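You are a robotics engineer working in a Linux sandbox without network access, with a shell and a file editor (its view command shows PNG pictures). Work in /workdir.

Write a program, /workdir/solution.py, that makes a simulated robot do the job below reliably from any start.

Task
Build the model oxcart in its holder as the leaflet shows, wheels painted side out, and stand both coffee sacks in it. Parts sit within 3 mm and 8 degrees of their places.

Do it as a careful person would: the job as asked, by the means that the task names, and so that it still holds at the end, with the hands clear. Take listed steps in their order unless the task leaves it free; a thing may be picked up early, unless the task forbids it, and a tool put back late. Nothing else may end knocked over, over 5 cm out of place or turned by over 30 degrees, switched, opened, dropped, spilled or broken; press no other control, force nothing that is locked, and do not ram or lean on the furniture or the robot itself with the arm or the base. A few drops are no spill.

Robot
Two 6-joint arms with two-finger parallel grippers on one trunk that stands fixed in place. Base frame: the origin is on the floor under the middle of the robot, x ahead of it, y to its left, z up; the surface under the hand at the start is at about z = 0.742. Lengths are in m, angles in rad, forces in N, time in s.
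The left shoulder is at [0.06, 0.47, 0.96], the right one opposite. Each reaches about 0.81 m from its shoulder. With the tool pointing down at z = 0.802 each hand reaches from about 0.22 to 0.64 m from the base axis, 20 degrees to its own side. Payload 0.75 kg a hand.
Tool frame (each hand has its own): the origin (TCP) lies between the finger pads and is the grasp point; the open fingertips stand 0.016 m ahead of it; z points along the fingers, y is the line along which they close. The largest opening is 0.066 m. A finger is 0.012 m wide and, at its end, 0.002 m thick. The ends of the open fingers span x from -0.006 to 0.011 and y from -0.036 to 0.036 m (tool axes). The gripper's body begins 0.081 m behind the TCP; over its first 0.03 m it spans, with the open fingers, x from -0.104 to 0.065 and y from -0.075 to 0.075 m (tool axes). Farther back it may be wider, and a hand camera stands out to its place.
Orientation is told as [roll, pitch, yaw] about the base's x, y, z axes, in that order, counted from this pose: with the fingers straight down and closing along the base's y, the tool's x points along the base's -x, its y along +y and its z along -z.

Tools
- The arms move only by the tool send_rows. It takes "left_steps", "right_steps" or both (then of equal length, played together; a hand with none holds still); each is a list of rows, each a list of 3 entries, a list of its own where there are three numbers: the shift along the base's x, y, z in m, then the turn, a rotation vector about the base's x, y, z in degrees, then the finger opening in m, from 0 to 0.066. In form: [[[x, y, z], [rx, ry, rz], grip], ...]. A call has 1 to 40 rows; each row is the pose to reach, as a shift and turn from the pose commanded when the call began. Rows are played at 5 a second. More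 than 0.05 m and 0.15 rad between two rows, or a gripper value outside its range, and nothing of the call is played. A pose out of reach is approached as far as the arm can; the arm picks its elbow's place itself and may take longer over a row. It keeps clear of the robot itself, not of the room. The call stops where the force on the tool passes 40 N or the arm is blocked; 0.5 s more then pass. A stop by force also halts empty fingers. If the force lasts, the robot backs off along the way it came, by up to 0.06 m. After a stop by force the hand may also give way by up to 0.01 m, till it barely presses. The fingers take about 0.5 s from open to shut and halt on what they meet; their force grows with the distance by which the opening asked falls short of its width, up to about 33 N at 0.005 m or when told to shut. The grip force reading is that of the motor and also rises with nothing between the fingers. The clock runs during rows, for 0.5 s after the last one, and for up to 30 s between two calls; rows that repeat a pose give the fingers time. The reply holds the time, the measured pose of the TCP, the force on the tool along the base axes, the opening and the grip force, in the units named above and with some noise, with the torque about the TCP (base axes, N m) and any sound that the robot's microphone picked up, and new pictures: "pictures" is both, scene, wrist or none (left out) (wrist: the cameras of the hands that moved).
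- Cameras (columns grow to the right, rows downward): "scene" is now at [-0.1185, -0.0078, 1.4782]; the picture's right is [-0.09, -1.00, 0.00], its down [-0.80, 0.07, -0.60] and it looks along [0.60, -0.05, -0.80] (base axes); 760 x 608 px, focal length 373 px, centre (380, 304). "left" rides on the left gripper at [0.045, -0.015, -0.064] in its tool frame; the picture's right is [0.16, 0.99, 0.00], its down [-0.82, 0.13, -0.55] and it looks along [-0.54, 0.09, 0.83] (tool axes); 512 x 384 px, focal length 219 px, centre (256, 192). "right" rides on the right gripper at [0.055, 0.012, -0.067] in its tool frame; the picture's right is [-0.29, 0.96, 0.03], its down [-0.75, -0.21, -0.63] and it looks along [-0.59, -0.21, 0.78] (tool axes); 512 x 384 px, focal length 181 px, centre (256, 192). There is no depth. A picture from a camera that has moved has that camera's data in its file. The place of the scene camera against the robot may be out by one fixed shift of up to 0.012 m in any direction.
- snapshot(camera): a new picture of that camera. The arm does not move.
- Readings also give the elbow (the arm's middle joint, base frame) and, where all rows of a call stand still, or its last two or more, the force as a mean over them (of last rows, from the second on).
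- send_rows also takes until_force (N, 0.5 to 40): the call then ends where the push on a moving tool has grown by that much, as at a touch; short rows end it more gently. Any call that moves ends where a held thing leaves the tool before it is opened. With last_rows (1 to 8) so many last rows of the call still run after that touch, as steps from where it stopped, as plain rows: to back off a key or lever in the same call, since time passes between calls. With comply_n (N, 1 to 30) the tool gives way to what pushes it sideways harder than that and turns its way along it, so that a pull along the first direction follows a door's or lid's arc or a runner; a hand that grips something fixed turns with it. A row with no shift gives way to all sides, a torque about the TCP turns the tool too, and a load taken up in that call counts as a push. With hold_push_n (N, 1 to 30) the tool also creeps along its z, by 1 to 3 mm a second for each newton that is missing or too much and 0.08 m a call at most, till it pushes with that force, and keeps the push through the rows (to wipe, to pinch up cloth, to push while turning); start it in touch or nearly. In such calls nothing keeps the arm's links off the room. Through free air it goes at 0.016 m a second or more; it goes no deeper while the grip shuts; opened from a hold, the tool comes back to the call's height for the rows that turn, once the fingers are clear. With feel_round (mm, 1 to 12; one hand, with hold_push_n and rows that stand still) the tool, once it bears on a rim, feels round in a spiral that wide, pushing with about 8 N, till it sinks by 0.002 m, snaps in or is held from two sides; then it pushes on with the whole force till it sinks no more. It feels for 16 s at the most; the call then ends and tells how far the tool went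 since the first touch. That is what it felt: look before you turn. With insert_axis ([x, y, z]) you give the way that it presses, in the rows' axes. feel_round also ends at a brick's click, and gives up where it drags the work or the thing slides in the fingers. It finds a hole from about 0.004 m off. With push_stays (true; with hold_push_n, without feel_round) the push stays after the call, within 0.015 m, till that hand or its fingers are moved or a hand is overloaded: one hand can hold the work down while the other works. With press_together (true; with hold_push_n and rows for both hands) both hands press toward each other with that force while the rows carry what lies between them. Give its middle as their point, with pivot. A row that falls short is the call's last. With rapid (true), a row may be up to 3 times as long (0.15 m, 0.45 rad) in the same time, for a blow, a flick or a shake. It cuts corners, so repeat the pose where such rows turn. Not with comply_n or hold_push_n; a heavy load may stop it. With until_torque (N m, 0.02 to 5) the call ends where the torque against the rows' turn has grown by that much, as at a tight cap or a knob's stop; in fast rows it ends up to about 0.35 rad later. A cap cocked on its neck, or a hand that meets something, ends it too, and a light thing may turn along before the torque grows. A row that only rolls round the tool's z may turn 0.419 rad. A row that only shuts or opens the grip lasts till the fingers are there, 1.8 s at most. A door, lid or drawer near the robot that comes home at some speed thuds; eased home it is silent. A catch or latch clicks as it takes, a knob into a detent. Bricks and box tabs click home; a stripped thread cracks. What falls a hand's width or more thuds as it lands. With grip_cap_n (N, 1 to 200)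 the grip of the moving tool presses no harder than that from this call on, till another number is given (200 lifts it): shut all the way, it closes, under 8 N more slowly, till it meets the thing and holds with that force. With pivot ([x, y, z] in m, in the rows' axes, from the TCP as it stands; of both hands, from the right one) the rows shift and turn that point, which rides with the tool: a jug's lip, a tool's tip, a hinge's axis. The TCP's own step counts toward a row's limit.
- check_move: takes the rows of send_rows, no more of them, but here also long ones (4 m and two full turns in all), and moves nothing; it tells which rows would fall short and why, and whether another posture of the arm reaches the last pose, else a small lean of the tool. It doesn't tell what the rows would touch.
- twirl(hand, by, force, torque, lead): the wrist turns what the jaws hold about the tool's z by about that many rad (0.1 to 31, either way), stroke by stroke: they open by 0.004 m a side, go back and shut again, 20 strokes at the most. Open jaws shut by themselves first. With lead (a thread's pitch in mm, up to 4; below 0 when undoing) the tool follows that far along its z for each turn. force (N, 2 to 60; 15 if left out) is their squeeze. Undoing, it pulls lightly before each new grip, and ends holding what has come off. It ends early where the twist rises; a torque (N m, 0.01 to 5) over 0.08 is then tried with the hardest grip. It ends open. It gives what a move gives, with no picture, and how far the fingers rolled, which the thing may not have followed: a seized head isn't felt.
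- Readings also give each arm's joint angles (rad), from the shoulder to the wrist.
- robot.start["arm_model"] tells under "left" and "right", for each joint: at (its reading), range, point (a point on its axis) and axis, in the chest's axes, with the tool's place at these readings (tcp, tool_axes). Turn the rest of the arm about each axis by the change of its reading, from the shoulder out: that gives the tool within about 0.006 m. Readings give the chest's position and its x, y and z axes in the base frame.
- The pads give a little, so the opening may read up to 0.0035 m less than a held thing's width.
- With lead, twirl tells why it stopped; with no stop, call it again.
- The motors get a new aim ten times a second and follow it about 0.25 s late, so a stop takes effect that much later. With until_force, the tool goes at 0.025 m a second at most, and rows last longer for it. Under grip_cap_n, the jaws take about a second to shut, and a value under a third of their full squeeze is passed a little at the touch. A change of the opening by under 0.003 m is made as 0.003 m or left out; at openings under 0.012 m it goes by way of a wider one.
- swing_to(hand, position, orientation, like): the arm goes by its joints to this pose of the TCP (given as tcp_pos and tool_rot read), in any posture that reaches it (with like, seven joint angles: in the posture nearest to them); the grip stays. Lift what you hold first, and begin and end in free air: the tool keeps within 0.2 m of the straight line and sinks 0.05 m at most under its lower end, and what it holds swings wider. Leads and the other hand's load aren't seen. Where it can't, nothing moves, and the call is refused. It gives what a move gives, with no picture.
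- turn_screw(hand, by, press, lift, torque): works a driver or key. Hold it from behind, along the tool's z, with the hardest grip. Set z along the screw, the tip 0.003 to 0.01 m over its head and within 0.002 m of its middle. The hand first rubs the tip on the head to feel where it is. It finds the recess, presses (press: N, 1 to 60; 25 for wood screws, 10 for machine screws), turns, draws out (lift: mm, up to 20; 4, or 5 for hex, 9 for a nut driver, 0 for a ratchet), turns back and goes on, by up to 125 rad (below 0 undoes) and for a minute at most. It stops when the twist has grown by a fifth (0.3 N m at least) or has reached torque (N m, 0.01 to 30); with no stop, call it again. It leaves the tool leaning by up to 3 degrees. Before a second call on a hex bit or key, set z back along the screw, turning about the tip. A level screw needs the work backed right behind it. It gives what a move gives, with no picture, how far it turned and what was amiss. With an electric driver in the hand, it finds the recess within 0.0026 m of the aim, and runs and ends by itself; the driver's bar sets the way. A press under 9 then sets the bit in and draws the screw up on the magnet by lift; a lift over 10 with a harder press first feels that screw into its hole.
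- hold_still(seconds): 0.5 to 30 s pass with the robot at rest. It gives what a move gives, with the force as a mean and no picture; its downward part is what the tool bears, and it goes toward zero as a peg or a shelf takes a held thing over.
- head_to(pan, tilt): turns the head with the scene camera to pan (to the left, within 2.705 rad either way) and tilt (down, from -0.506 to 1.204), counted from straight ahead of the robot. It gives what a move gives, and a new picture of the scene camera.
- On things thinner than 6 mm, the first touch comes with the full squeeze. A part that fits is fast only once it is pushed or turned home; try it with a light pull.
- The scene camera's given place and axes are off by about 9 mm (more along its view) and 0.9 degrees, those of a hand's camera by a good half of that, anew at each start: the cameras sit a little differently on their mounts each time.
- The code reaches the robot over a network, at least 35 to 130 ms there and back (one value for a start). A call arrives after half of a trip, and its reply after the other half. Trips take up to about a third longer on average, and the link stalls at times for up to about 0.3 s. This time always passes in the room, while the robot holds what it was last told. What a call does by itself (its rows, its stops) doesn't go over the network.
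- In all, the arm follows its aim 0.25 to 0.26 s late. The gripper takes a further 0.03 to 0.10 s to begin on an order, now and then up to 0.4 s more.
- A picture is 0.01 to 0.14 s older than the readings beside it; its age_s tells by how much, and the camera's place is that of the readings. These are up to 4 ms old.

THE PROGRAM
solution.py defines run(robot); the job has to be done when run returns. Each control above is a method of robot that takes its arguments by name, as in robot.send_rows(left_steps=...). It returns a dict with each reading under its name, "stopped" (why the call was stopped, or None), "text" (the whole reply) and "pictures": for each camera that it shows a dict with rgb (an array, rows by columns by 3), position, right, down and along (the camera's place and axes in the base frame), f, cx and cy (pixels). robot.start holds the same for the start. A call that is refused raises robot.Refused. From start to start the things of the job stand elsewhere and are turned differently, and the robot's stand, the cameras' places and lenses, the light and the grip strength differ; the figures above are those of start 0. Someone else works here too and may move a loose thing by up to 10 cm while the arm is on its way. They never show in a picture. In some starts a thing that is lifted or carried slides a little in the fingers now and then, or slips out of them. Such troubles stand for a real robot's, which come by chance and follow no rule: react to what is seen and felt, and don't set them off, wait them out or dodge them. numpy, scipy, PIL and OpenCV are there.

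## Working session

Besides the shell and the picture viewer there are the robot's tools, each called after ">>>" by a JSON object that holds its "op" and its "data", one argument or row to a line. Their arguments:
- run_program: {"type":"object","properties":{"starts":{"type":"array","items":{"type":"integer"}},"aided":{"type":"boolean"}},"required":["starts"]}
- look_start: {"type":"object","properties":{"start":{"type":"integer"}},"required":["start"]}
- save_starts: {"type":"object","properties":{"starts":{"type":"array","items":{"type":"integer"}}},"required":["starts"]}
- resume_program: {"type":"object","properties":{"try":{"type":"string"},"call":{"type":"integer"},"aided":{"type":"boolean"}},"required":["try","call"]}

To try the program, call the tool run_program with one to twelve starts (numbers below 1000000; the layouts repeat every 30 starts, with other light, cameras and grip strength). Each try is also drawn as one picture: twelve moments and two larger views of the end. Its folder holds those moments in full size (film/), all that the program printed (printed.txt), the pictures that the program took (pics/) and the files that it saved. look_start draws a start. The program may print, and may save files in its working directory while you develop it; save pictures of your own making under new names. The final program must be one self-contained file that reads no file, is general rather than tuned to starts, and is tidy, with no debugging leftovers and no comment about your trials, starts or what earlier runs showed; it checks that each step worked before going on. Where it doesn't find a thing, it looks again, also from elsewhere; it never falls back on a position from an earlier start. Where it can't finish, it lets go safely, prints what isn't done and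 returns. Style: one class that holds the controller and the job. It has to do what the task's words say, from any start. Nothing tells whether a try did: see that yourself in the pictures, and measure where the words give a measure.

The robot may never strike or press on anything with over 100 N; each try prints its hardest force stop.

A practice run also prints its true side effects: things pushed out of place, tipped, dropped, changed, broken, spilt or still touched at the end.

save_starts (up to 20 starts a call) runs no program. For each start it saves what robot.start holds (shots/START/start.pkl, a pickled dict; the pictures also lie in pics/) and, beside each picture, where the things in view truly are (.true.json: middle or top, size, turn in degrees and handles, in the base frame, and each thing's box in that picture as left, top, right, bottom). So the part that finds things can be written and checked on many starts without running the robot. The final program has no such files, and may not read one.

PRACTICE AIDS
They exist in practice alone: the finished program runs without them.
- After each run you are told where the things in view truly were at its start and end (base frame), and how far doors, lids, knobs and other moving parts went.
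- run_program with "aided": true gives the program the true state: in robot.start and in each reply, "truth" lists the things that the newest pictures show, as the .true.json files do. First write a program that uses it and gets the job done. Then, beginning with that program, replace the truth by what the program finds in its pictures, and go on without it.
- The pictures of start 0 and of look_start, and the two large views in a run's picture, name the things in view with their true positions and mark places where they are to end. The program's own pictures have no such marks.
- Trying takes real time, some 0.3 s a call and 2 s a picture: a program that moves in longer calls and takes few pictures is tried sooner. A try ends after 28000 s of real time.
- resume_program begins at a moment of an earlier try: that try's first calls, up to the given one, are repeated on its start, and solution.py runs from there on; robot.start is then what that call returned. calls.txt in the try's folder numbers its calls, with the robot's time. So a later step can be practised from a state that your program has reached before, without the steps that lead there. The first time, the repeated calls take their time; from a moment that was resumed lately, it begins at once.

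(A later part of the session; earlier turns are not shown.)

```bash
cd /workdir && cat src/10_geom.py src/20_solids.py src/25_models.py src/40_kin.py src/45_job.py
```

```text
"""Builds the model oxcart with two soft arms, guided by model-based vision."""
import contextlib
import itertools
from types import SimpleNamespace as Record

import cv2
import numpy as np
from scipy.spatial import ConvexHull

MM = 0.001
DEG = np.pi / 180
UP = np.array([0.0, 0.0, 1.0])


# ---------------------------------------------------------------- poses

def dot(a, b):
    return np.einsum("...i,...i->...", a, b)


def norm(vector):
    return np.sqrt(dot(vector, vector))


def grey(colours):
    return (colours[..., :1] + colours[..., 1:2] + colours[..., 2:]) / 3


def turn(vector):
    return cv2.Rodrigues(np.array(vector, float))[0]


def turn_vector(rotation):
    r = rotation
    skew = 0.5 * np.array([r[2, 1] - r[1, 2], r[0, 2] - r[2, 0], r[1, 0] - r[0, 1]])
    sine, cosine = norm(skew), 0.5 * (r[0, 0] + r[1, 1] + r[2, 2] - 1)
    if sine < 1e-6:
        return skew if cosine > 0 else cv2.Rodrigues(r[:3, :3].copy())[0].ravel()
    return skew * np.arctan2(sine, cosine) / sine


def rx(angle):
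    return turn([angle, 0, 0])


def ry(angle):
    return turn([0, angle, 0])


def rz(angle):
    return turn([0, 0, angle])


def pose(rotation=None, place=(0, 0, 0)):
    result = np.eye(4)
    if rotation is not None:
        result[:3, :3] = rotation
    result[:3, 3] = place
    return result


def shift(vector):
    return pose(place=vector)


def inverse(frame):
    back = frame[:3, :3].T
    return pose(back, -back @ frame[:3, 3])


def nudged(frame, twist):
    """The frame shifted by twist[:3] and turned about its own origin by twist[3:]."""
    return pose(turn(twist[3:]) @ frame[:3, :3], frame[:3, 3] + twist[:3])


def twist_between(start, end):
    return np.r_[end[:3, 3] - start[:3, 3], turn_vector(end[:3, :3] @ start[:3, :3].T)]


def apply(frame, points):
    return np.asarray(points, float) @ frame[:3, :3].T + frame[:3, 3]


def unit(vector):
    return vector / (norm(vector)[..., None] + 1e-12)


def wrap(angle, period=2 * np.pi):
    return (angle + period / 2) % period - period / 2


def bearing(vector):
    return np.arctan2(vector[1], vector[0])


def angle_between(a, b):
    return np.arccos(np.clip(unit(a) @ unit(b), -1, 1))


def aim(heading, lean, roll=0.0):
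    """Tool axes with the fingers leaning from straight down toward a heading."""
    return rz(heading) @ ry(np.pi - lean) @ rz(roll)


# ---------------------------------------------------------------- shapes (in mm)

def ring(radius, z=0.0, count=24, x=0.0, y=0.0):
    a = (np.arange(count) + 0.5) * 2 * np.pi / count
    return np.c_[x + radius * np.cos(a), y + radius * np.sin(a), np.full(count, z)]


def box(xs, ys, zs):
    spans = [(-s, s) if np.isscalar(s) else s for s in (xs, ys, zs)]
    return np.array(list(itertools.product(*spans)), float)


def lathe(profile, count=24):
    return np.vstack([ring(radius, z, count) for radius, z in profile])


def slab(outline, half):
    return np.array([(x, y, z) for x, z in outline for y in (-half, half)], float)


def hull(points):
    """The bounding planes of a convex solid, and its edges with their two face normals."""
    mesh = ConvexHull(points)
    planes, edges = mesh.equations, []
    for face, neighbours in enumerate(mesh.neighbors):
        for corner, other in enumerate(neighbours):
            if other > face and planes[face, :3] @ planes[other, :3] < 0.99999:
                a, b = points[np.delete(mesh.simplices[face], corner)]
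                edges.append((a, b, planes[face, :3], planes[other, :3]))
    return np.unique(planes.round(5), axis=0), edges


def make_shape(solids, marks=(), spacing=1.0):
    """A model made of painted convex solids and of outlines drawn on their faces.

    A mark is (outline, face normal, paint inside, paint around), counter-clockwise about the normal.
    """
    hulls = [hull(points) for points, _ in solids]
    rows = []

    def sample(a, b, first, second, outward, kind, paint, owner, around="plain"):
        length = norm(b - a)
        count = max(1, round(length / spacing))
        shared = np.r_[(b - a) / length, first, second, outward, length / count, kind, PAINTS.index(paint), owner,
                       PAINTS.index(around)]
        rows.append(np.c_[a + np.outer((np.arange(count) + 0.5) / count, b - a), np.tile(shared, (count, 1))])

    for owner, ((_, paint), (_, edges)) in enumerate(zip(solids, hulls)):
        for a, b, first, second in edges:
            kind = CREASE if first @ second < 0.6 and paint != "black" else SMOOTH
            sample(a, b, first, second, unit(first + second), kind, paint, owner)
    for outline, normal, paint, around in marks:
        for a, b in zip(outline, np.roll(outline, -1, axis=0)):
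            sample(a, b, normal, normal, unit(np.cross(b - a, normal)), MARK, paint, -1, around)
    rows = np.vstack(rows)
    planes = np.vstack([h[0] for h in hulls])
    firsts = np.cumsum([0] + [len(h[0]) for h in hulls[:-1]])
    outside = np.maximum.reduceat(rows[:, :3] @ planes[:, :3].T + planes[:, 3], firsts, axis=1)
    owner = rows[:, 18].astype(int)
    outside[np.arange(len(rows)), owner] = 1
    rows = rows[(outside.min(axis=1) > 0.05) | (owner < 0)]
    corners = np.vstack([points for points, _ in solids])
    middle = (corners.min(axis=0) + corners.max(axis=0)) / 2
    probes = np.vstack([corners, rows[:, :3]])
    probes = probes[np.unique((probes / (2 + spacing)).round(), axis=0, return_index=True)[1]]
    return Record(solids=solids, planes=planes, firsts=firsts, middle=middle, corners=corners,
                  half=corners.max(axis=0) - middle, probes=probes, core=solids[0][0].mean(axis=0),
                  radius=norm(corners - middle).max(), at=rows[:, :3], along=rows[:, 3:6],
                  first=rows[:, 6:9], second=rows[:, 9:12], outward=rows[:, 12:15], length=rows[:, 15],
                  kind=rows[:, 16].astype(int), paint=rows[:, 17].astype(int), around=rows[:, 19].astype(int),
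                  rank=np.arange(len(rows)) * 0.6180339887 % 1)


def distance_to(shape, points):
    """A lower bound of the points' distance from the shape, negative inside."""
    reach = points @ shape.planes[:, :3].T + shape.planes[:, 3]
    return np.maximum.reduceat(reach, shape.firsts, axis=1).min(axis=1)


def clearance(movers, obstacles, far=20.0):
    """The least gap in mm between two lists of (shape, matrix from its mm to the base frame)."""
    middles = np.array([apply(matrix, shape.middle) for shape, matrix in movers])
    radii = np.array([1.1 * shape.radius for shape, _ in movers])
    for other, other_matrix in obstacles:
        back = np.linalg.inv(other_matrix)
        apart = norm(np.maximum(np.abs(apply(back, middles) - other.middle) - other.half, 0)) - radii
        for index in np.flatnonzero(apart < far):
            shape, relative = movers[index][0], back @ movers[index][1]
            for solid, points in ((other, apply(relative, shape.probes)),
                                  (shape, apply(np.linalg.inv(relative), other.probes))):
                points = points[(np.abs(points - solid.middle) < solid.half + max(far, 0)).all(axis=1)]
                if len(points):
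                    far = min(far, distance_to(solid, points).min())
    return far


def cast(shape, starts, ends, swell=0.0):
    """How far along each line it first meets the shape, from 0 to 1; 1 where it doesn't."""
    starts, rays = np.broadcast_arrays(np.float32(starts), np.float32(ends - starts))
    nearest = np.clip(dot(shape.middle - starts, rays) / dot(rays, rays), 0, 1)
    passing = np.flatnonzero(norm(starts + rays * nearest[:, None] - shape.middle) < shape.radius + swell)
    result, planes = np.ones(len(rays)), np.float32(shape.planes.T)
    for first in range(0, len(passing), 2000):
        near = passing[first:first + 2000]
        slope = rays[near] @ planes[:3] + 1e-9
        crossing = (swell - starts[near] @ planes[:3] - planes[3]) / slope
        enter = np.maximum.reduceat(np.where(slope < 0, crossing, 0), shape.firsts, axis=1)
        leave = np.minimum.reduceat(np.where(slope > 0, crossing, 1), shape.firsts, axis=1)
        result[near] = np.where(enter < leave, enter, 1).min(axis=1)
    return result


def free_way(solids, starts, ends):
    """The same for lines in the base frame and a list of solids."""
    backs = [(shape, np.linalg.inv(matrix)) for shape, matrix in solids]
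    return np.min([cast(shape, apply(back, starts), apply(back, ends)) for shape, back in backs], axis=0)


SMOOTH, CREASE, MARK = range(3)
COLOURS = {"plain": (120, 120, 120), "black": (35, 35, 33), "hole": (60, 30, 15), "orange": (205, 100, 25),
           "blue": (40, 65, 130), "yellow": (210, 165, 35), "red": (165, 45, 30), "brass": (140, 105, 25),
           "pale": (185, 135, 65), "brown": (105, 62, 45), "burlap": (135, 108, 58), "white": (210, 205, 190)}
PAINTS, PALETTE = list(COLOURS), np.array(list(COLOURS.values()), np.float32)


def hole(outline, normal=UP):
    return outline, normal, "hole", "plain"


def cart_shape():
    axle = lathe([(4.3, -AXLE_TIP), (5.6, 3 - AXLE_TIP), (5.6, AXLE_TIP - 3), (4.3, AXLE_TIP)])
    solids = [(box(72, 50, (-13.7, 0)), "orange"), (box((-200.2, -50), 7, (-25.7, POLE_TOP)), "orange"),
              (box(10.9, SHOULDER_Y, (-34.5, -13.7)), "orange"), (axle @ rx(QUARTER) + [0, 0, AXLE_Z], "pale"),
              (box((-174.6, 64.4), 39.4, (-BED_HEIGHT, -77.8)), "brown"),
              (box((11.6, 49.8), 29.7, (-77.8, -13.7)), "brown"), (box((-49.8, -11.6), 29.7, (-77.8, -13.7)), "brown"),
              (box((-165, -145.6), 11.6, (-77.8, -25.7)), "brown")]
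    marks = [hole(ring(6.36, 0, 4, x, y)) for x, y in SOCKETS] + [hole(ring(2.4, POLE_TOP, 12, POLE_HOLE))]
    for y in (-AXLE_HOLE, AXLE_HOLE):
        rim = ring(2.1, AXLE_Z, 12, 0, y)
        marks.append(hole(rim + np.outer(np.sqrt(5.6 ** 2 - rim[:, 0] ** 2), UP)))
    marks += [(ring(3.8, -77.5, 12, x, y), UP, "white", "brown") for x in (-69.9, -160.4) for y in (-27.9, 27.9)]
    return make_shape(solids, marks)


def wheel_shape():
    star = np.array([rz(k * np.pi / 16) @ [20 if k % 2 else 28, 0, 7.7] for k in range(32)])
    kite = np.array([(52, 0, 7.7), (37.5, 5.9, 7.7), (28, 0, 7.7), (37.5, -5.9, 7.7)])
    return make_shape([(lathe([(12.9, 7.7), (12.9, 23.1)]), "blue"), (lathe([(55.7, 0), (55.7, 7.7)], 48), "black")],
                      [hole(ring(6.5, 23.1)), hole(ring(6.5)[::-1], -UP), (star, UP, "white", "blue")]
                      + [(kite @ rz(k * np.pi / 8), UP, "yellow", "brown") for k in range(16)])


def post_shape():
    rails = [np.vstack([box((a, 7.9), (b, c), (0, 50)), box((a + 1.1, 6.8), (b + 1.1, c - 1.1), (0, 51.2))])
             for a, b, c in ((3, -7.9, -2.85), (2.85, 2.85, 7.9))]
    return make_shape([(points, "blue") for points in (box((-7.9, 4.1), (-7.9, 4.1), (0, 55.2)), rails[0][:, [1, 0, 2]], *rails)]
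                      + [(np.vstack([box(4.2, 4.2, (-10.3, 0)), box(3.3, 3.3, (-11.8, 0))]), "pale"),
                         (lathe([(2.6, 55.2), (4.3, 57.7), (5.05, 61.1), (1.9, 64.7)], 16) - [1.9, 1.9, 0], "yellow")])


def board_shape(half, rosettes):
    arch = [(half * u, 56.3 - 11.3 * u * u) for u in np.linspace(-1, 1, 9)]
    return make_shape([(slab([(-half, 0), (half, 0)] + arch, 2.4), "orange")],
                      [(ring(8.2, 2.4, 16, x, 22.8) @ face.T, face[:, 2], "blue", "orange")
                       for x in rosettes for face in (rx(QUARTER), rz(np.pi) @ rx(QUARTER))])


def yoke_shape():
    wing = ([(9.4, 0), (17.7, 0), (22.9, 7), (22.9, 19.6), (13.2, 15.6), (8.3, 6.9), (8.3, 3)],
            [(22.9, 7), (35.2, 10), (35.2, 21.6), (22.9, 19.6)], [(35.2, 10), (47.1, 7), (50.4, 17.9), (35.2, 21.6)],
            [(47.1, 7), (52.4, 0), (61.8, 0), (66.2, 12), (62, 21.6), (50.4, 17.9)])
    return make_shape([(box(13.2, 7.9, (6.9, 15.6)), "red")]
                      + [(slab(outline, 7.7) * [k, 1, 1], "red") for outline in wing for k in (-1, 1)],
                      [hole(ring(2.4, 15.6, 12))])


QUARTER = np.pi / 2
BED_HEIGHT, AXLE_Z, AXLE_TIP, AXLE_HOLE, SHOULDER_Y, POLE_TOP, POLE_HOLE = 84.1, -25.5, 104.1, 94.6, 53.6, -14.0, -182.3
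YOKE_END = np.array([66.2, 0, 11])
SOCKETS = [(-60.1, -38.05), (60.1, -38.05), (60.1, 38.05), (-60.1, 38.05)]
SEATS = {"block": [("post", (x, 0, 25.6)) for x in (-75, -25, 25, 75)],
         "rack": [(kind, (0, y, 8.3)) for kind, y in zip(("side board", "end board") * 2, (-60, -20, 20, 60))]}
WEDGE = np.array([(8.4, 0, 17), (-1.3, 0, 16.6), (8.4, 1.7, 17), (-1.3, 1.7, 16.6),
                  (19, 4.7, -35.6), (19, 24.6, -35.6), (-24.5, 6.2, -47.8), (-24.5, 26, -47.8)])
SHAPES = {
    "cart": cart_shape(), "wheel": wheel_shape(), "post": post_shape(), "yoke": yoke_shape(),
    "side board": board_shape(55.2, (-25.2, 25.2)), "end board": board_shape(33.2, (0,)),
    "collar": make_shape([(lathe([(10.9, 0), (10.9, 8.2)]), "yellow")], [hole(ring(6.5, 8.2)), hole(ring(6.5)[::-1], -UP)]),
    "pin": make_shape([(lathe([(5.7, 0), (5.7, 10.9), (3.4, 14)]), "red"),
                       (lathe([(0.9, -19.8), (1.65, -16.5), (1.65, 0)], 16), "brass")]),
    "sack": make_shape([(lathe([(17, 0), (21.7, 7.5), (21.6, 41), (15.6, 51.3), (7.3, 61)]), "burlap"),
                        (lathe([(7.3, 61), (10.8, 68.3)]), "burlap")]),
    "block": make_shape([(box(100, (-85, 25), (0, 25.6)), "plain")], [hole(ring(2.5, 25.6, 12, x, -60)) for x in (-50, 0, 50)]),
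    "rack": make_shape([(box(45, 85, (0, 18.9)), "plain")]),
    "leaflet": make_shape([(slab([(0, 3), (0, 0), (150, 260), (149, 261)], 210), "white")], spacing=3),
    "base plate": make_shape([(box((-100, 176), 620, (790, 838)), "black")], spacing=15),
    "finger tip": make_shape([(WEDGE, "black")]),
    "finger": make_shape([(WEDGE, "black"), (slab([(18, -34), (27, -42), (27, -52), (20, -75), (-18, -75), (-26, -48)], 12)
                                             + [0, 17, 0], "black")], spacing=2),
    "palm": make_shape([(box(18, 76, (-99, -76)), "black"), (box((0, 66), 20, (-86, -81)), "black"),
                        (box(30, 30, (-225, -97)), "black"),
                        (slab([(-105, -95), (-116, -128), (-70, -150), (0, -150), (0, -128)], 21), "black")], spacing=5),
    "forearm": make_shape([(lathe([(42, -35), (36, 320)], 8), "black")], spacing=10),
    "upper arm": make_shape([(slab([(-50, -220), (50, -220), (95, 335), (-30, 335)], 60), "black")], spacing=20),
}
ROUGH = {"wheel": make_shape(SHAPES["wheel"].solids),
         "post": make_shape([(box(7.9, 7.9, (0, 55)), "blue"), (lathe([(3, 55), (5, 61.4), (1.9, 64.7)], 16), "yellow")])}

# ---------------------------------------------------------------- the arms

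SIDES = ("left", "right")
OTHER = {"left": "right", "right": "left"}
SHOULDERS = {"left": np.array([0.06, 0.47, 0.96]), "right": np.array([0.06, -0.47, 0.96])}
READING_SIGNS = {"left": np.array([-1, 1, 1, -1, 1, -1]), "right": np.ones(6)}
UPPER_ARM, FOREARM, HAND = np.array([0.05955, 0, 0.3]), 0.3, 0.19974
LOWEST, HIGHEST = np.array([-2.0, -1.3, 0.3, -2.7, 0.2, -3.0]), np.array([2.0, 1.2, 2.9, 2.7, 2.15, 3.0])
WIDE, FINGER_TIPS, FINGER_ENDS = 0.066, np.array([0.0035, 0, 0.012]), np.array([0.0035, 0, 0.0168])


def links(side, joints):
    """The frames of the upper arm, the forearm and the tool."""
    upper = pose(rz(joints[0]) @ ry(joints[1]), SHOULDERS[side])
    fore = upper @ pose(ry(joints[2]), UPPER_ARM)
    wrist = rz(joints[3]) @ ry(joints[4]) @ rz(joints[5])
    return upper, fore, fore @ pose(wrist, FOREARM * UP + HAND * wrist[:, 2])


def joints_for(side, tools, strict=True):
    """Joint angles for any array of tool poses; out of reach they are not numbers if strict, else at their ends."""
    wrist = tools[..., :3, 3] - HAND * tools[..., :3, 2] - SHOULDERS[side]
    upper, crook = norm(UPPER_ARM), np.arctan2(UPPER_ARM[0], UPPER_ARM[2])
    bend = np.arccos(np.clip(((wrist * wrist).sum(axis=-1) - upper ** 2 - FOREARM ** 2) / (2 * upper * FOREARM), -1, 1))
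    waist = np.arctan2(wrist[..., 1], wrist[..., 0])
    lift = (np.arctan2(norm(wrist[..., :2]), wrist[..., 2])
            - np.arctan2(FOREARM * np.sin(bend), upper + FOREARM * np.cos(bend)))
    cw, sw, cp, sp = (f(a)[..., None] for a in (waist, lift + bend) for f in (np.cos, np.sin))
    outward, y = cw * tools[..., 0, :3] + sw * tools[..., 1, :3], cw * tools[..., 1, :3] - sw * tools[..., 0, :3]
    x, z = cp * outward - sp * tools[..., 2, :3], sp * outward + cp * tools[..., 2, :3]
    joints = np.stack([waist, lift - crook, bend + crook, np.arctan2(y[..., 2], x[..., 2]),
                       np.arccos(np.clip(z[..., 2], -1, 1)), np.arctan2(z[..., 1], -z[..., 0])], axis=-1)
    if not strict:
        joints[..., 1] -= np.maximum(LOWEST[2] - joints[..., 2], 0) / 2
        return np.clip(joints, LOWEST - [0, 0, 0, 0, 0.1, 0], HIGHEST)
    return np.where(((joints > LOWEST) & (joints < HIGHEST)).all(axis=-1, keepdims=True), joints, np.nan)


def strain(joints):
    """A cost that grows toward the ends of the joints' ranges, infinite out of reach."""
    room = np.minimum(joints - LOWEST, HIGHEST - joints) / [0.3, 0.15, 0.7, 0.6, 0.35, 0.3]
    return np.nan_to_num((6 * np.maximum(1 - room, 0) ** 3 + 40 * np.maximum(0.25 - room, 0)).sum(axis=-1), nan=np.inf)


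def lead(joints):
    """By how much the aims must lead the joints against weight and friction: turning back, turning on."""
    reach = UPPER_ARM @ [np.cos(joints[1]), 0, np.sin(joints[1])] + FOREARM * np.sin(joints[1] + joints[2])
    sag = np.array([0, 2 + 38 * reach, 8.5, 0, 2, 0])
    friction = np.array([2.5, 5 + sag[1] / 3, 6, 1.5, 1.5, 1.5])
    return np.array([-sag - friction, -sag + friction]) * 1e-3


def scaled(frame, scale=1.0):
    return frame * [scale * MM, scale * MM, scale * MM, 1]


def fingers_at(tool, gap):
    return [(SHAPES["finger"], scaled(tool @ shift([0, k * gap / 2, 0])) * [1, k, 1, 1]) for k in (1, -1)]


def arm_solids(side, joints, gap):
    upper, fore, tool = links(side, joints)
    return fingers_at(tool, gap) + [(SHAPES["palm"], scaled(tool)), (SHAPES["forearm"], scaled(fore)),
                                    (SHAPES["upper arm"], scaled(upper))]


# ---------------------------------------------------------------- the job's data

# Where each hand looks at first: x and y in mm (no y: along the cart), heading from the arm's own and lean
# of the view in degrees, distance in mm, and wrist roll in degrees.
SURVEY = [(-40, None, 0, 30, 300, 0), (-20, None, 35, 50, 200, -40), (10, None, 60, 60, 220, -120),
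          (-30, None, 0, 65, 200, -160), (-120, None, -30, 45, 180, -90), (330, 170, 0, 15, 260, -30),
          (330, 400, 0, 20, 260, 0), (380, 330, 70, 50, 280, 0),
          (590, 400, 0, 20, 260, 0), (620, 170, 0, 15, 260, 30),
          (90, None, -50, 35, 200, 60), (20, None, -45, 65, 220, 130), (0, None, 0, 20, 170, 20)]


# How each thing can lie: its turn, and the angle about the vertical after which it looks the same.
UPRIGHT, ON_SIDE, UPSIDE_DOWN = np.eye(3), rx(QUARTER), rx(np.pi)
LIES = {"block": [(UPRIGHT, 360)], "rack": [(UPRIGHT, 360)], "wheel": [(UPRIGHT, 1), (UPSIDE_DOWN, 1)],
        "collar": [(UPRIGHT, 1), (ON_SIDE, 180)], "pin": [(ON_SIDE, 360)], "post": [(ON_SIDE, 360)],
        "side board": [(ON_SIDE, 360)], "end board": [(ON_SIDE, 360)], "sack": [(UPRIGHT, 1), (ON_SIDE, 360)],
        "yoke": [(UPRIGHT, 180), (ON_SIDE, 360), (UPSIDE_DOWN, 180)]}
# Into how many equal poses each part can be turned about its own z.
SYMMETRY = {"wheel": 24, "collar": 24, "pin": 24, "sack": 24, "post": 1, "side board": 2, "end board": 2, "yoke": 2}
# The turns about its core by which a part's pose is easily mistaken.
MISTAKES = {"wheel": [rz(k * 5.6 * DEG) for k in (1, 2, 3)], "pin": [UPSIDE_DOWN]}
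X, Y, Z = np.eye(3)


def fan(point, closing, toward, widest, width, room=99, cost=0.0):
    """Grips round a point, tilted from one direction; room is how far the fingertips may pass the point."""
    grips = []
    for angle, sign in itertools.product(np.arange(-widest, widest + 1, 11) * DEG, (1, -1)):
        z = turn(closing * angle) @ toward
        axes = np.c_[np.cross(sign * closing, z), sign * closing, z]
        bite = min(4.5, (room - 4.85 * abs(np.sin(angle))) / max(np.cos(angle), 0.1))
        grips.append((point, pose(axes, -axes @ [3.5 * MM, 0, (16.8 - bite) * MM]), width, cost + 0.3 * angle ** 2))
    return grips


def board_grips(half):
    return [*(fan((u * half, 0, 47 - 11 * u * u), Y, -Z, 88, 4.8, cost=abs(u)) for u in (-0.55, 0, 0.55)),
            *(fan((k * (half - 9), 0, 16), Y, -k * X, 44, 4.8, cost=1) for k in (1, -1)),
            *(fan((0, k * 2.4, 28.1), Z, -k * Y, 33, 56.3, 4.6, 2) for k in (1, -1)),
            *(fan((0, -k * (0.52 * pitch - 2.4), 28.1), rx(k * pitch * DEG) @ Z, rx(k * pitch * DEG) @ Y * -k, 0, 56.3,
                  cost=2 + pitch / 5) for k in (1, -1) for pitch in (6, 11, 17))]


GRIPS = {kind: [np.array(column) for column in zip(*sum(fans, []))] for kind, fans in {
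    "wheel": [fan((0, 0, 15), Y, -Z, 55, 25.8, 6.2), fan((44, 0, 3.85), Z, -X, 66, 7.7, cost=2)],
    "collar": [fan((0, 0, 5), Y, -Z, 55, 21.8, 4.3), fan((0, 0, 4.1), Y, -X, 44, 21.8, cost=2)],
    "pin": [fan((0, 0, 6), X, -Y, 55, 11.4, 5), fan((0, 0, 8), X, -Z, 22, 11.4), fan((0, 0, -2.9), Z, -Y, 55, 33.8, 5, 4),
            *(fan((0, 0, 6), ry(k * skew * DEG) @ X, -Y, 55, width, 5, skew / 8)
              for skew, width in ((15, 14), (30, 15.5), (45, 16.5), (60, 18)) for k in (1, -1))],
    "post": [*(fan((0, 0, z), closing, -Z, widest, 15.8, cost=cost)
               for z, widest, cost in ((42, 88, 0), (14, 110, 0.5)) for closing in (X, Y)),
             *(fan((0, 0, 42), unit(X + k * Y), -Z, 77, 22.3, cost=5) for k in (1, -1)),
             *(fan((0, 0, 42), rz(skew * DEG) @ Y, rz(skew * DEG) @ ry(66 * DEG) @ -Z, 22, 19.3, cost=8)
               for side in range(0, 360, 90) for skew in (side - 15, side + 15))],
    "side board": board_grips(55.2), "end board": board_grips(33.2),
    "yoke": [*(fan((x, 0, 14), Y, -Z, 66, 15.4, cost=abs(x) / 60) for x in (-57, -27, 27, 57)),
             *(fan((x, 0, 15), rz(k * skew * DEG) @ Y, -Z, 55, width, cost=skew / 6)
               for x in (-30, 30) for skew, width in ((20, 20), (45, 32)) for k in (1, -1)),
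             *(fan((x, 0, 14), Y, Z, 44, 15.4, cost=2) for x in (-35, 35)),
             *(fan((x, 0, 15.2), Z, k * Y, 44, 12.5, 6.5, 2) for x in (-35, 35) for k in (1, -1))],
    "sack": [fan((0, 0, 65), Y, -Z, 55, 20), fan((0, 0, 35), Y, -Z, 110, 43.2, cost=1)],
}.items()}


def goal(kind, place, rotation, depth, way=Z, tip=0.0, drops=(0,), guides=(), locks=(), leeway=4.5, swept=()):
    """Where a part belongs on the cart, from which way and over what depth it goes in.

    tip is the z of its leading end, drops are heights from which it may slide home by itself, and leeway is how
    far off it may be let go. guides and locks are the numbers of the earlier goals whose parts it enters or
    holds fast. From the height catch on it stays in by itself. swept are the bodies that it pushes along on its way.
    """
    return Record(kind=kind, place=np.array(place, float), rotation=rotation, depth=depth, way=way, tip=tip * Z, drops=drops,
                  guides=guides, locks=guides + locks, leeway=leeway, swept=swept, catch=max(depth / 2, drops[-1] + 3))


# How often a part may be gripped anew on its way, and how far the fingers push before a stand follows.
REGRIPS, IDLE_STROKE = 3, 0.009
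SLIDES = (0, 12, 24, 34, 42)
LEAFLET = [
    *(goal("wheel", (0, k * 54.6, AXLE_Z), rx(-k * QUARTER), 49.5, k * Y) for k in (1, -1)),
    *(goal("collar", (0, k * 79.1, AXLE_Z), rx(-k * QUARTER), 25.0, k * Y, locks=(n,)) for n, k in enumerate((1, -1))),
    *(goal("pin", (0, k * AXLE_HOLE, -19.9), UPRIGHT, 19.8, tip=-19.8, drops=(4,), locks=(n, n + 2)) for n, k in enumerate((1, -1))),
    *(goal("post", (*SOCKETS[k], 0), rz(k * QUARTER), 11.8, tip=-11.8) for k in (2, 1, 3, 0)),
    *(goal("side board", (0, k * 38.05, 0), UPRIGHT, 55.6, drops=SLIDES, guides=g) for k, g in ((1, (6, 8)), (-1, (7, 9)))),
    *(goal("end board", (k * 60.1, 0, 0), rz(QUARTER), 55.6, drops=SLIDES, guides=g) for k, g in ((1, (6, 7)), (-1, (8, 9)))),
    goal("yoke", (POLE_HOLE, 0, -20.9), rz(QUARTER), 6.9, leeway=1.0),
    goal("pin", (POLE_HOLE, 0, -5.3), UPRIGHT, 19.8, tip=-19.8, guides=(14,)),
    *(goal("sack", (k * 26, 0, 0), UPRIGHT, 58, drops=(0, 8), leeway=1.4) for k in (1, -1)),
]
```

```bash
cd /workdir && cat src/75_act.py
```

```text
    # ------------------------------------------------------------ handling parts

    @staticmethod
    def matched(kind, frame, reference):
        """The pose that looks like frame and is turned most like the reference."""
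        between = frame[:3, :3].T @ reference[:3, :3]
        angle = np.arctan2(between[1, 0] - between[0, 1], between[0, 0] + between[1, 1])
        return frame @ pose(rz(angle if SYMMETRY[kind] > 4 else angle - wrap(angle, 2 * np.pi / SYMMETRY[kind])))

    def offset(self, body, target):
        """How far in mm the body's leading end is before its place and beside its way, and its turn in degrees."""
        frame = self.where(body)
        wanted = self.matched(body.kind, self.goal_frame(target), frame)
        miss = (apply(frame, target.tip * self.mm) - apply(wanted, target.tip * self.mm)) @ self.cart.pose[:3, :3] / self.mm
        return miss @ target.way, norm(np.cross(miss, target.way)), norm(twist_between(wanted, frame)[3:]) / DEG

    def detach(self, arm):
        body = arm.held
        body.pose, body.holder, arm.held = self.where(body), None, None

    def withdraw(self, arm, shifts):
        tool = self.tool(arm)
        self.glide(arm, *(shift(way) @ tool for way in shifts), pace=0.008, free=False)

    def grasp(self, body, step):
        """Shuts the fingers on the body, looking at it on the way in."""
        arm, giver, first, views = step.arm, body.holder, body.pose, []
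        grip = inverse(step.frame) @ step.tool
        doubt = HELD if giver else IN_BLOCK if body.stocked and body.kind == "post" else LYING

        def wanted(share):
            return shift(share * step.empty[0]) @ self.matched(body.kind, self.where(body), step.frame) @ grip

        if not giver:
            self.make_way(arm)
        self.set_grip(arm, step.opening)
        self.travel(arm, joints_for(arm.side, shift(step.empty[0]) @ step.tool))
        for share in (0.45, 0, 0):
            views += [self.snap(side) for side in (SIDES if giver else [arm.side])]
            if body.stocked:
                body.pose = first
            if not self.look(body, views, doubt):
                body.known = bool(giver)
                raise Trouble(f"the {body.kind} isn't where it was")
            if body.kind == "pin" and len(views) == 2 and not (giver or body.entered):
                frame = self.examine(body, views, LYING).frame
                if frame[:, 2] @ body.pose[:, 2] < 0:
                    body.pose = frame
                    raise Trouble("the pin lies the other way round")
            if body.stocked:
                body.pose = pose(rz(bearing(body.pose[:, 0])), apply(body.pose, 0.015 * Z)) @ shift(-0.015 * Z)
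            if norm((self.tool(arm) - wanted(share)) @ [*FINGER_TIPS, 1]) > 1.3 * MM:
                self.reach(arm, wanted(share), 1.2 + 4 * share)
        arm.width = step.width
        self.set_grip(arm, 0)
        least = 0.008 if body.kind == "yoke" else max(step.width - 0.007, 0.0006)
        if not least < arm.gap < step.width + 0.004:
            self.set_grip(arm, step.opening)
            self.withdraw(arm, step.empty)
            raise Trouble(f"the fingers missed the {body.kind}")
        arm.width = min(step.width, arm.gap + 0.002)
        planned = inverse(wanted(0)) @ self.where(body)
        slip = twist_between(planned, inverse(self.tool(arm)) @ self.where(body)) * [1, 0, 1, 0, 1, 0]
        body.pose, body.holder, body.stocked, arm.held = nudged(planned, slip), arm, None, body

    def pick(self, body, step):
        """Takes the body from where it lies or from the other hand."""
        arm, giver, stand = step.arm, body.holder, body.stocked
        self.grasp(body, step)
        if giver:
            giver.held = None
            self.set_grip(giver, giver.width + 0.01)
            self.withdraw(giver, [-0.04 * self.tool(giver)[:3, 2]])
        elif stand:
            self.draw_out(body, stand, step)
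        else:
            self.withdraw(arm, step.loaded)
            body.entered = body.home = None
        self.find_in_hand(body, [self.snap(side) for side in (SIDES if giver else [arm.side])])

    def has_risen(self, stand, arm, motion):
        """Whether the stand has made the arm's motion, too; in doubt the other hand looks as well."""
        resting, views, watcher = stand.pose, [self.snap(arm.side), self.snap("scene")], self.arms[OTHER[arm.side]]
        for closely in (False, True):
            if closely:
                with contextlib.suppress(Trouble):
                    self.peer(watcher, self.middle(stand), 20, 60, 0.25, margin=40, subjects=[stand])
                    views.append(self.snap(watcher.side))
            scores = []
            for stand.pose in (motion @ resting, resting):
                scores.append(self.fit(views, [(stand, LET_GO)])[0].score)
            self.tried = scores  # DEV
            if abs(scores[0] - scores[1]) > 0.1:
                break
        return scores[0] > scores[1]

    def draw_out(self, body, stand, step):
        """Lifts a body from its stand; if that comes along, it is set down again and the body is worked loose."""
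        arm, foot = step.arm, shift(self.where(body)[:3, 3])
        start = self.tool(arm)
        for sway in (3, 5, 0):
            self.glide(arm, shift(step.loaded[0]) @ start, pace=0.005, free=False)
            if not self.has_risen(stand, arm, self.tool(arm) @ inverse(start)):
                return
            self.glide(arm, start, *(shift(0.0008 * k * UP) @ foot @ pose(turn(rz(k * QUARTER) @ X * sway * DEG)) @ inverse(foot) @ start
                                     for k in range(20 * bool(sway))), pace=0.003, free=False)
        self.let_go(step)
        body.stocked, body.known = stand, False
        raise Trouble(f"the {body.kind} sticks in the {stand.kind}")

    def find_in_hand(self, body, views, guides=()):
        """Finds how the body sits in the fingers, which may have squared it up or let it pivot."""
        first, results = body.pose, []
        swings = [np.zeros(3)] + [share * np.arccos(abs(axis[1])) * unit(np.cross(axis * axis[1], Y))
                                  for axis in first[:3, :3].T if 0.4 < abs(axis[1]) < 0.99 for share in (0.5, 1)]

        def merit(result):
            misfit = sum(abs(clearance([finger], [self.solid(body, result.frame)], 6))
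                         for finger in fingers_at(np.eye(4), body.holder.gap + 0.001))
            result.misfit = misfit  # DEV
            return (result.backing - 1.5 / np.sqrt(result.count + 1) - 0.03 * max(misfit - 1.5, 0)
                    - 0.15 * abs(twist_between(first, result.frame)[4]))

        for pivots in ((0,), (-15, 15, -30, 30, -50, 50, -70, 70)):
            for pivot, swing in itertools.product(pivots, swings):
                body.pose = pose(ry(pivot * DEG) @ turn(swing), FINGER_TIPS) @ shift(-FINGER_TIPS) @ first
                results += self.fit(views, [(body, JUST_TAKEN)])
            best = max(results, key=merit)
            if best.score > 0.8:
                break
        self.tried = results  # DEV
        body.pose = best.frame if best.score > 0.5 else first
        return self.look(body, views, HELD, guides)

    def study(self, body, point, scatter, avoid=(), beside=(), guides=()):
        """Finds how the body sits in the fingers with two more views by the other hand, which stays at the last."""
        watcher, views = self.arms[OTHER[body.holder.side]], []
        for turned in (-20, 45):
            self.peer(watcher, point, self.rng.normal(turned, scatter), 55, 0.14, avoid=avoid, margin=15,
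                      subjects=[body, *beside, *guides])
            views.append(self.snap(watcher.side))
        if not self.find_in_hand(body, views + [self.snap(body.holder.side)], guides):
            raise Trouble(f"the {body.kind} doesn't show in the hand")

    def drag(self, body, step):
        """Draws a body over the table with the shut fingertips."""
        arm, views = step.arm, []
        self.make_way(arm)
        for turned in (-30, 30):
            self.peer(arm, self.middle(body), turned, 35, 0.18, subjects=[body, self.cart])
            views.append(self.snap(arm.side))
        if not self.look(body, views, LYING):
            body.known = False
            raise Trouble(f"the {body.kind} isn't where it was")
        arm.width = 0.0
        self.set_grip(arm, 0)
        self.travel(arm, joints_for(arm.side, shift(step.empty[-1]) @ step.tool))
        self.look(body, views + [self.snap(arm.side)], LYING)
        tool = shift((body.pose - step.frame)[:3, 3]) @ step.tool
        self.reach(arm, shift(step.empty[0]) @ tool)
        self.glide(arm, tool, shift(step.stroke) @ tool, pace=0.003, free=False)
        for other in self.bodies:
            if other is body or other.stocked is body:
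                other.pose = shift(step.stroke) @ other.pose
        self.withdraw(arm, step.empty)
        self.seek(body)

    def sweep(self, yoke, step):
        """Draws the held yoke's end over the table, and with it the bodies in its way."""
        arm, back = step.arm, unit(step.loaded[0])
        start = (step.target.depth * self.mm + 0.016) * back
        self.make_way(arm)
        self.travel(arm, joints_for(arm.side, shift(start + 0.025 * UP) @ step.tool, strict=False))
        if not self.look(yoke, [self.snap(arm.side)], HELD):
            raise Trouble("the yoke doesn't show in the hand")
        tool = self.matched(yoke.kind, step.frame, self.where(yoke)) @ inverse(yoke.pose)
        self.reach(arm, shift(start + 0.012 * UP) @ tool)
        self.glide(arm, shift(start) @ tool, tool, pace=0.003, free=False)
        self.withdraw(arm, [0.008 * back, 0.008 * back + 0.03 * UP])
        for body in step.target.swept:
            body.pose = shift(-step.target.depth * self.mm * back) @ body.pose

    def hand_over(self, body, step):
        """Passes the body to the other hand, unless it turns out to sit otherwise than the plan assumed."""
        giver, assumed = body.holder, body.pose
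        self.make_way(giver)
        self.travel(giver, joints_for(giver.side, step.frame @ inverse(body.pose), strict=False))
        self.study(body, self.middle(body), 8)
        if norm((inverse(assumed) - inverse(body.pose)) @ [*FINGER_TIPS, 1]) < 0.004 and \
                norm(twist_between(assumed, body.pose)[3:]) < 6 * DEG:
            self.pick(body, step)

    def let_go(self, step):
        self.relax(step.arm)
        self.detach(step.arm)
        self.set_grip(step.arm, step.opening)
        self.withdraw(step.arm, step.empty)

    def lay_down(self, body, step):
        arm = step.arm
        self.make_way(arm)
        self.travel(arm, joints_for(arm.side, shift(step.loaded[-1]) @ step.tool))
        self.look(body, [self.snap(arm.side)], HELD)
        tool = self.matched(body.kind, step.frame, self.where(body)) @ inverse(body.pose)
        self.glide(arm, *(shift(way) @ tool for way in [*step.loaded[-2::-1], 0.007 * UP]))
        self.glide(arm, shift(-0.003 * UP) @ tool, pace=0.003, free=False)
        self.let_go(step)

    def guided(self, target, guides):
        """The shift and turn of the way into a place that follow from how its guides stand."""
        mouth = self.goal_frame(target, target.depth)
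        nominal, actual = [mouth[:3, 3]], [mouth[:3, 3]]
        if guides:
            frames = [self.matched(guide.kind, self.goal_frame(guide.home), guide.pose) for guide in guides]
            tops = [guide.shape.solids[0][0][:, 2].max() * self.mm * Z for guide in guides]
            nominal = [apply(frame, top) for frame, top in zip(frames, tops)]
            actual = [apply(guide.pose, top) for guide, top in zip(guides, tops)]
        return np.r_[np.mean(actual, axis=0) - np.mean(nominal, axis=0),
                     0, 0, wrap(bearing(actual[-1] - actual[0]) - bearing(nominal[-1] - nominal[0]))]

    def sag(self, target, views):
        """How far in mm the wheel shows the axle to have rocked down under a push from above."""
        wheels = [self.part_at(LEAFLET[number]) for number in target.locks if target.way[2] and LEAFLET[number].kind == "wheel"]
        return sum(apply(wheel.pose - self.fit(views, [(wheel, LET_GO)])[0].frame, 0.04 * Z)[2] for wheel in wheels) / MM

    def thread(self, body, step, hover):
        """Brings the held body from a height into its place, leg by leg, while the other hand's camera watches."""
        arm, target = step.arm, step.target
        guides = [self.part_at(LEAFLET[number]) for number in target.guides]

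        def wanted(height, dither=np.zeros(3)):
            frame = self.matched(body.kind, self.goal_frame(target, height), step.tool @ body.pose)
            frame = frame @ pose(rz(dither[2] / (3 * body.shape.half[0])), dither * [MM, MM, 0])
            return nudged(frame, self.guided(target, guides) * np.clip(2.4 * height / target.depth - 1.2, 0, 1)) @ inverse(body.pose)

        def check():
            views = [self.snap(side) for side in SIDES]
            if not self.look(body, views, HELD, guides):
                raise Trouble(f"the {body.kind} doesn't show in the hand")
            return self.sag(target, views)

        def progress(height):
            rocked = check() - level if self.offset(body, target)[0] < height + 4 else 0
            before, beside, _ = self.offset(body, target)
            return before + 2 * max(rocked - 1, 0), beside

        def advance():
            before, stalls = self.offset(body, target)[0], 0
            while before > step.drop + (2.2 if target.way[2] else 0.3) and stalls < 1 + (before < throat):
                leg = 6.5 + 3 * stalls + 0.15 * (target.depth - before)
                self.glide(arm, wanted(max(before - leg, step.drop - 1.5 - 3 * stalls)), pace=0.004, free=False)
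                earlier, (before, beside, _) = before, self.offset(body, target)
                stalls += (earlier - before < 2) + 2 * (beside > 4.5)

        mouth = apply(self.goal_frame(target, min(target.depth + 1, hover)), target.tip * self.mm)
        avoid = [solid for way in (0, step.loaded[-1], step.empty[-1])
                 for solid in arm_solids(arm.side, joints_for(arm.side, shift(way) @ step.tool), step.opening)]
        throat = target.depth - max(6, target.depth / 4.5)
        misses = jams = level = 0
        for attempt in range(12):
            if attempt % 4 == 0:
                self.study(body, mouth, 3 * attempt, avoid + [self.solid(body)], [self.cart], guides)
            if min(np.add(self.hand_room(arm.side, wanted(step.drop), arm.gap, self.scenery()), (3, 0))) < 0:
                raise Trouble(f"the {body.kind} has turned in the fingers")
            outside, entry = hover > target.depth, max(min(target.depth - 6, hover - 9), step.drop)
            self.glide(arm, wanted(hover), free=outside)
            sag = check()
            level = sag if outside or not attempt else level
            dither = self.rng.normal(size=3) * np.clip(0.25 * (misses - 1), 0, 1.1) * outside
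            self.glide(arm, wanted(hover - 3, dither), wanted(entry, dither), pace=0.003, free=False)
            left, aside = progress(target.depth - 6)
            if left < target.depth - 2.5 and aside < max(target.leeway, 2.5):
                advance()
                left, aside = progress(step.drop)
                if left < step.drop + 3.5 and aside < target.leeway + 0.1 * attempt:
                    return
            hover, jams = left + 5, jams + (step.drop + 3.5 < left < target.catch)
            if jams == 2:
                break
            if left > throat + 1:
                hover, misses = target.depth + 6, misses + 1
                self.glide(arm, wanted(target.depth + 3), shift(step.loaded[-1]) @ wanted(step.drop), free=False)
        raise Trouble(f"the {body.kind} doesn't go in")

    def seat(self, body, step, hover):
        """Threads the held body and lets it go; one that is well in is let go even if it hasn't come home."""
        try:
            self.thread(body, step, hover)
        except Trouble:
            before, beside, _ = self.offset(body, step.target)
            if before > step.target.catch or beside > 7:
                raise
            self.withdraw(step.arm, [0.001 * unit(step.loaded[0])])
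        body.entered = step.target
        self.let_go(step)
        if not self.inspect(body, [self.snap(side) for side in SIDES]):
            raise Trouble(f"the {body.kind} isn't in its place")

    def fit_in(self, body, step):
        self.make_way(step.arm)
        self.travel(step.arm, joints_for(step.arm.side, shift(step.loaded[-1]) @ step.tool))
        body.pressed = False
        self.seat(body, step, step.target.depth + 6)

    def press_home(self, body, step):
        """Grips a body that stands short of its place and pushes it on."""
        body.pressed = True
        self.grasp(body, step)
        self.seat(body, step, self.offset(body, step.target)[0] + 2)

    def inspect(self, body, views):
        """Checks that the body has come home in the place that it has entered; in doubt, again from all round."""
        target, body.home = body.entered, None
        heights = np.linspace(0, self.offset(body, target)[0], 1 + int(max(self.offset(body, target)[0], 0) / 4))
        for limit in (2.0, 2.6):
            body.pose = self.matched(body.kind, self.goal_frame(target), body.pose)
            views, results = self.best_views(views or self.views_of(self.middle(body), 0.15, [body, self.cart]), body), []
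            for height in heights:
                body.pose = self.matched(body.kind, self.goal_frame(target, height), body.pose)
                results += self.fit(views, [(body, LET_GO)])
            body.pose = max(results, key=lambda result: result.backing + 0.05 * (result is results[0])).frame
            seen = self.look(body, views, LET_GO)
            before, beside, turned = self.offset(body, target)
            miss = np.hypot(before, beside * min(2 / target.leeway, 1))
            if seen and max(miss, turned / (4.5 if body.kind == "pin" else 2.8)) < limit:
                body.home = target
                return True
            views = None
        body.known = seen
        return False

    def put_away(self, body):
        """Sets a held body down on a free spot as it happens to sit in the fingers."""
        arm, obstacles = body.holder, self.scenery()
        for spot, lean, heading in itertools.product(self.free_spots(body)[0], (0, 30), range(0, 360, 45)):
            tool = pose(aim(heading * DEG, lean * DEG), spot)
            lowest = min(apply(matrix, shape.corners)[:, 2].min()
                         for shape, matrix in fingers_at(tool, arm.gap + 0.01) + [self.solid(body, tool @ body.pose)])
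            tool[2, 3] = self.table - lowest
            if self.way_out(arm.side, tool, arm.gap + 0.01, obstacles, [[0.05 * UP]], 0)[0]:
                self.make_way(arm)
                self.travel(arm, joints_for(arm.side, shift(0.05 * UP) @ tool))
                self.glide(arm, tool, pace=0.004, free=False)
                body.known = False
                return self.let_go(Record(arm=arm, opening=arm.gap + 0.01, empty=[0.05 * UP]))
        raise Trouble(f"nowhere to put the {body.kind}")
```

```bash
cd /workdir && cat src/80_work.py src/90_run.py
```

```text
    # ------------------------------------------------------------ the job

    def recover(self, trouble, step):
        """After a step has gone wrong: backs out of it and finds out what the hands still hold, and how."""
        for arm in self.arms.values():
            if arm.held:
                self.set_grip(arm, 0)
                if arm.gap < 0.001:
                    arm.held.known = False
                    self.detach(arm)
        if step and step.arm:
            arm, ways = step.arm, step.loaded if step.arm.held and hasattr(step, "loaded") else step.empty
            gone = (self.tool(arm) - step.tool)[:3, 3]
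            if gone @ unit(ways[0]) < norm(ways[0]) and norm(gone) < 0.1:
                self.withdraw(arm, np.array(ways) - (gone @ unit(ways[0])) * unit(ways[0]))
        for arm in self.arms.values():
            if arm.held:
                arm.width = arm.gap + 0.001
                self.find_in_hand(arm.held, [self.snap(side) for side in SIDES])

    def lockers(self, body):
        """The parts that have been put on after the body and hold it fast."""
        return [other for other in self.bodies
                if other.entered and any(LEAFLET[number] is body.entered for number in other.entered.locks)]

    def next_step(self, body, target, aside):
        """The next step toward the target, and the body that it handles."""
        if body.entered is target and not (body.holder or body.pressed):
            before, beside, turned = self.offset(body, target)
            step = self.easiest_take(body, self.matched(body.kind, self.goal_frame(target), body.pose), target=target)
            if beside < before < target.catch and turned < 10 and np.isfinite(step.cost):
                step.action = self.press_home
                return body, step
        for other in self.lockers(body):
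            return other, self.plan(other, other.entered)[0]
        try:
            return body, self.plan(body, target, aside)[0]
        except Trouble:
            if body.holder:
                self.put_away(body)
                raise
            other = self.hindrance(body, target)
            if other and other.kind in SEATS:
                return other, self.plan_drag(other, self.strokes_aside(other))
            if other or not (body.entered or body.stocked):
                return other or body, self.plan_freeing(other or body)
            raise

    def bring(self, body, target, aside=False):
        """Takes the body to its place, or only aside, one checked step at a time; stops at the third trouble."""
        troubles = 0
        for _ in range(16):
            step = None
            try:
                for arm in self.arms.values():
                    if arm.held and arm.held is not body:
                        self.put_away(arm.held)
                if not body.known:
                    self.seek(body)
                handled, step = self.next_step(body, target, aside)
                step.action(handled, step)
                if body.home or step.action == (self.lay_down if aside else self.sweep):
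                    return True
            except (Trouble, self.robot.Refused) as trouble:
                with contextlib.suppress(Trouble, self.robot.Refused):
                    self.recover(trouble, step)
                troubles += 1
                body.mishaps += [step.tool] if step and step.arm else []
                if troubles == 3 or target.locks and step and step.action == self.fit_in:
                    break
        return False

    def set_aside(self, body):
        target = next(target for target in LEAFLET if target.kind == body.kind)
        if not self.bring(body, target, aside=True):
            self.bring(body, target, aside=True)

    def rake(self, body, step):
        """Sweeps a body into the open with the yoke, and lays the yoke down again."""
        done = self.bring(step.yoke, step.target)
        if step.yoke.holder:
            self.set_aside(step.yoke)
        if not done:
            raise Trouble(f"the yoke doesn't get to the {body.kind}")
        for other in step.target.swept:
            other.known = False
        for other in step.target.swept:
            self.seek(other)

    def prepare(self):
        for arm in self.arms.values():
            self.park(arm)
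        self.reset_aims()
        self.take_stock(self.calibrate())

    def clear_the_site(self):
        """Finds what is still missing, and moves the parts aside that the growing cart would shut in."""
        for body in self.bodies:
            if not body.known:
                with contextlib.suppress(Trouble):
                    self.seek(body)
        for body in self.bodies:
            if body.kind in ("pin", "collar", "yoke", "sack") and body.known and not body.home and self.will_be_shut_in(body):
                self.set_aside(body)

    def review(self, bodies):
        """Looks fitted bodies over; those that have come out, or stand off and aren't locked, are to be done again."""
        places = np.array([self.middle(body) for body in bodies])
        views = self.views_of(places.mean(axis=0), 0.15 + norm(places.std(axis=0)), bodies if len(bodies) < 3 else ())
        for body in bodies:
            with contextlib.suppress(Trouble):
                self.inspect(body, views)
        for body in bodies:
            if body.known and not body.home and any(other.home or body.kind != "collar" for other in self.lockers(body)):
                print(f"A {body.kind} seems to stand a little off its place.")
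                body.home = body.entered

    def undone(self):
        return [target for target in LEAFLET if not self.part_at(target)]

    def regroup(self, body, target):
        """After a part has not come home: makes sure of it and of the parts that it was to join."""
        body.setbacks += 1
        with contextlib.suppress(Trouble):
            if body.holder and body.setbacks % 3 == 0:
                self.put_away(body)
            if not body.holder:
                self.seek(body)
        with contextlib.suppress(Trouble):
            if target.locks:
                self.review([self.part_at(LEAFLET[number]) for number in target.locks])

    def build(self):
        """Does the leaflet's steps in their order."""
        setbacks = []
        while self.undone() and len(setbacks) < 24:
            target = self.undone()[0]
            body = self.choose_part(target)
            if not self.bring(body, target):
                self.regroup(body, target)
            elif self.undone():
                continue
            else:
                self.review([self.part_at(other) for other in LEAFLET])
            setbacks.append(target)
            if sum(other is target for other in setbacks) == 8 or body.setbacks > 2 and not body.known:
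                break

    def finish(self):
        """Lets go of what is held, draws the hands clear and tells what isn't done."""
        for arm in self.arms.values():
            with contextlib.suppress(Trouble, self.robot.Refused):
                if arm.held:
                    self.put_away(arm.held)
        for arm in self.arms.values():
            with contextlib.suppress(Trouble, self.robot.Refused):
                self.make_way(arm)
        print("Not done: " + ", ".join(target.kind for target in self.undone()) if self.undone() else "The oxcart is built.")

    def work(self):
        try:
            self.prepare()
            self.clear_the_site()
            self.build()
        except (Trouble, self.robot.Refused) as trouble:
            print(f"Stopped: {trouble}.")
        finally:
            self.finish()


def run(robot):
    OxcartBuilder(robot).work()
```

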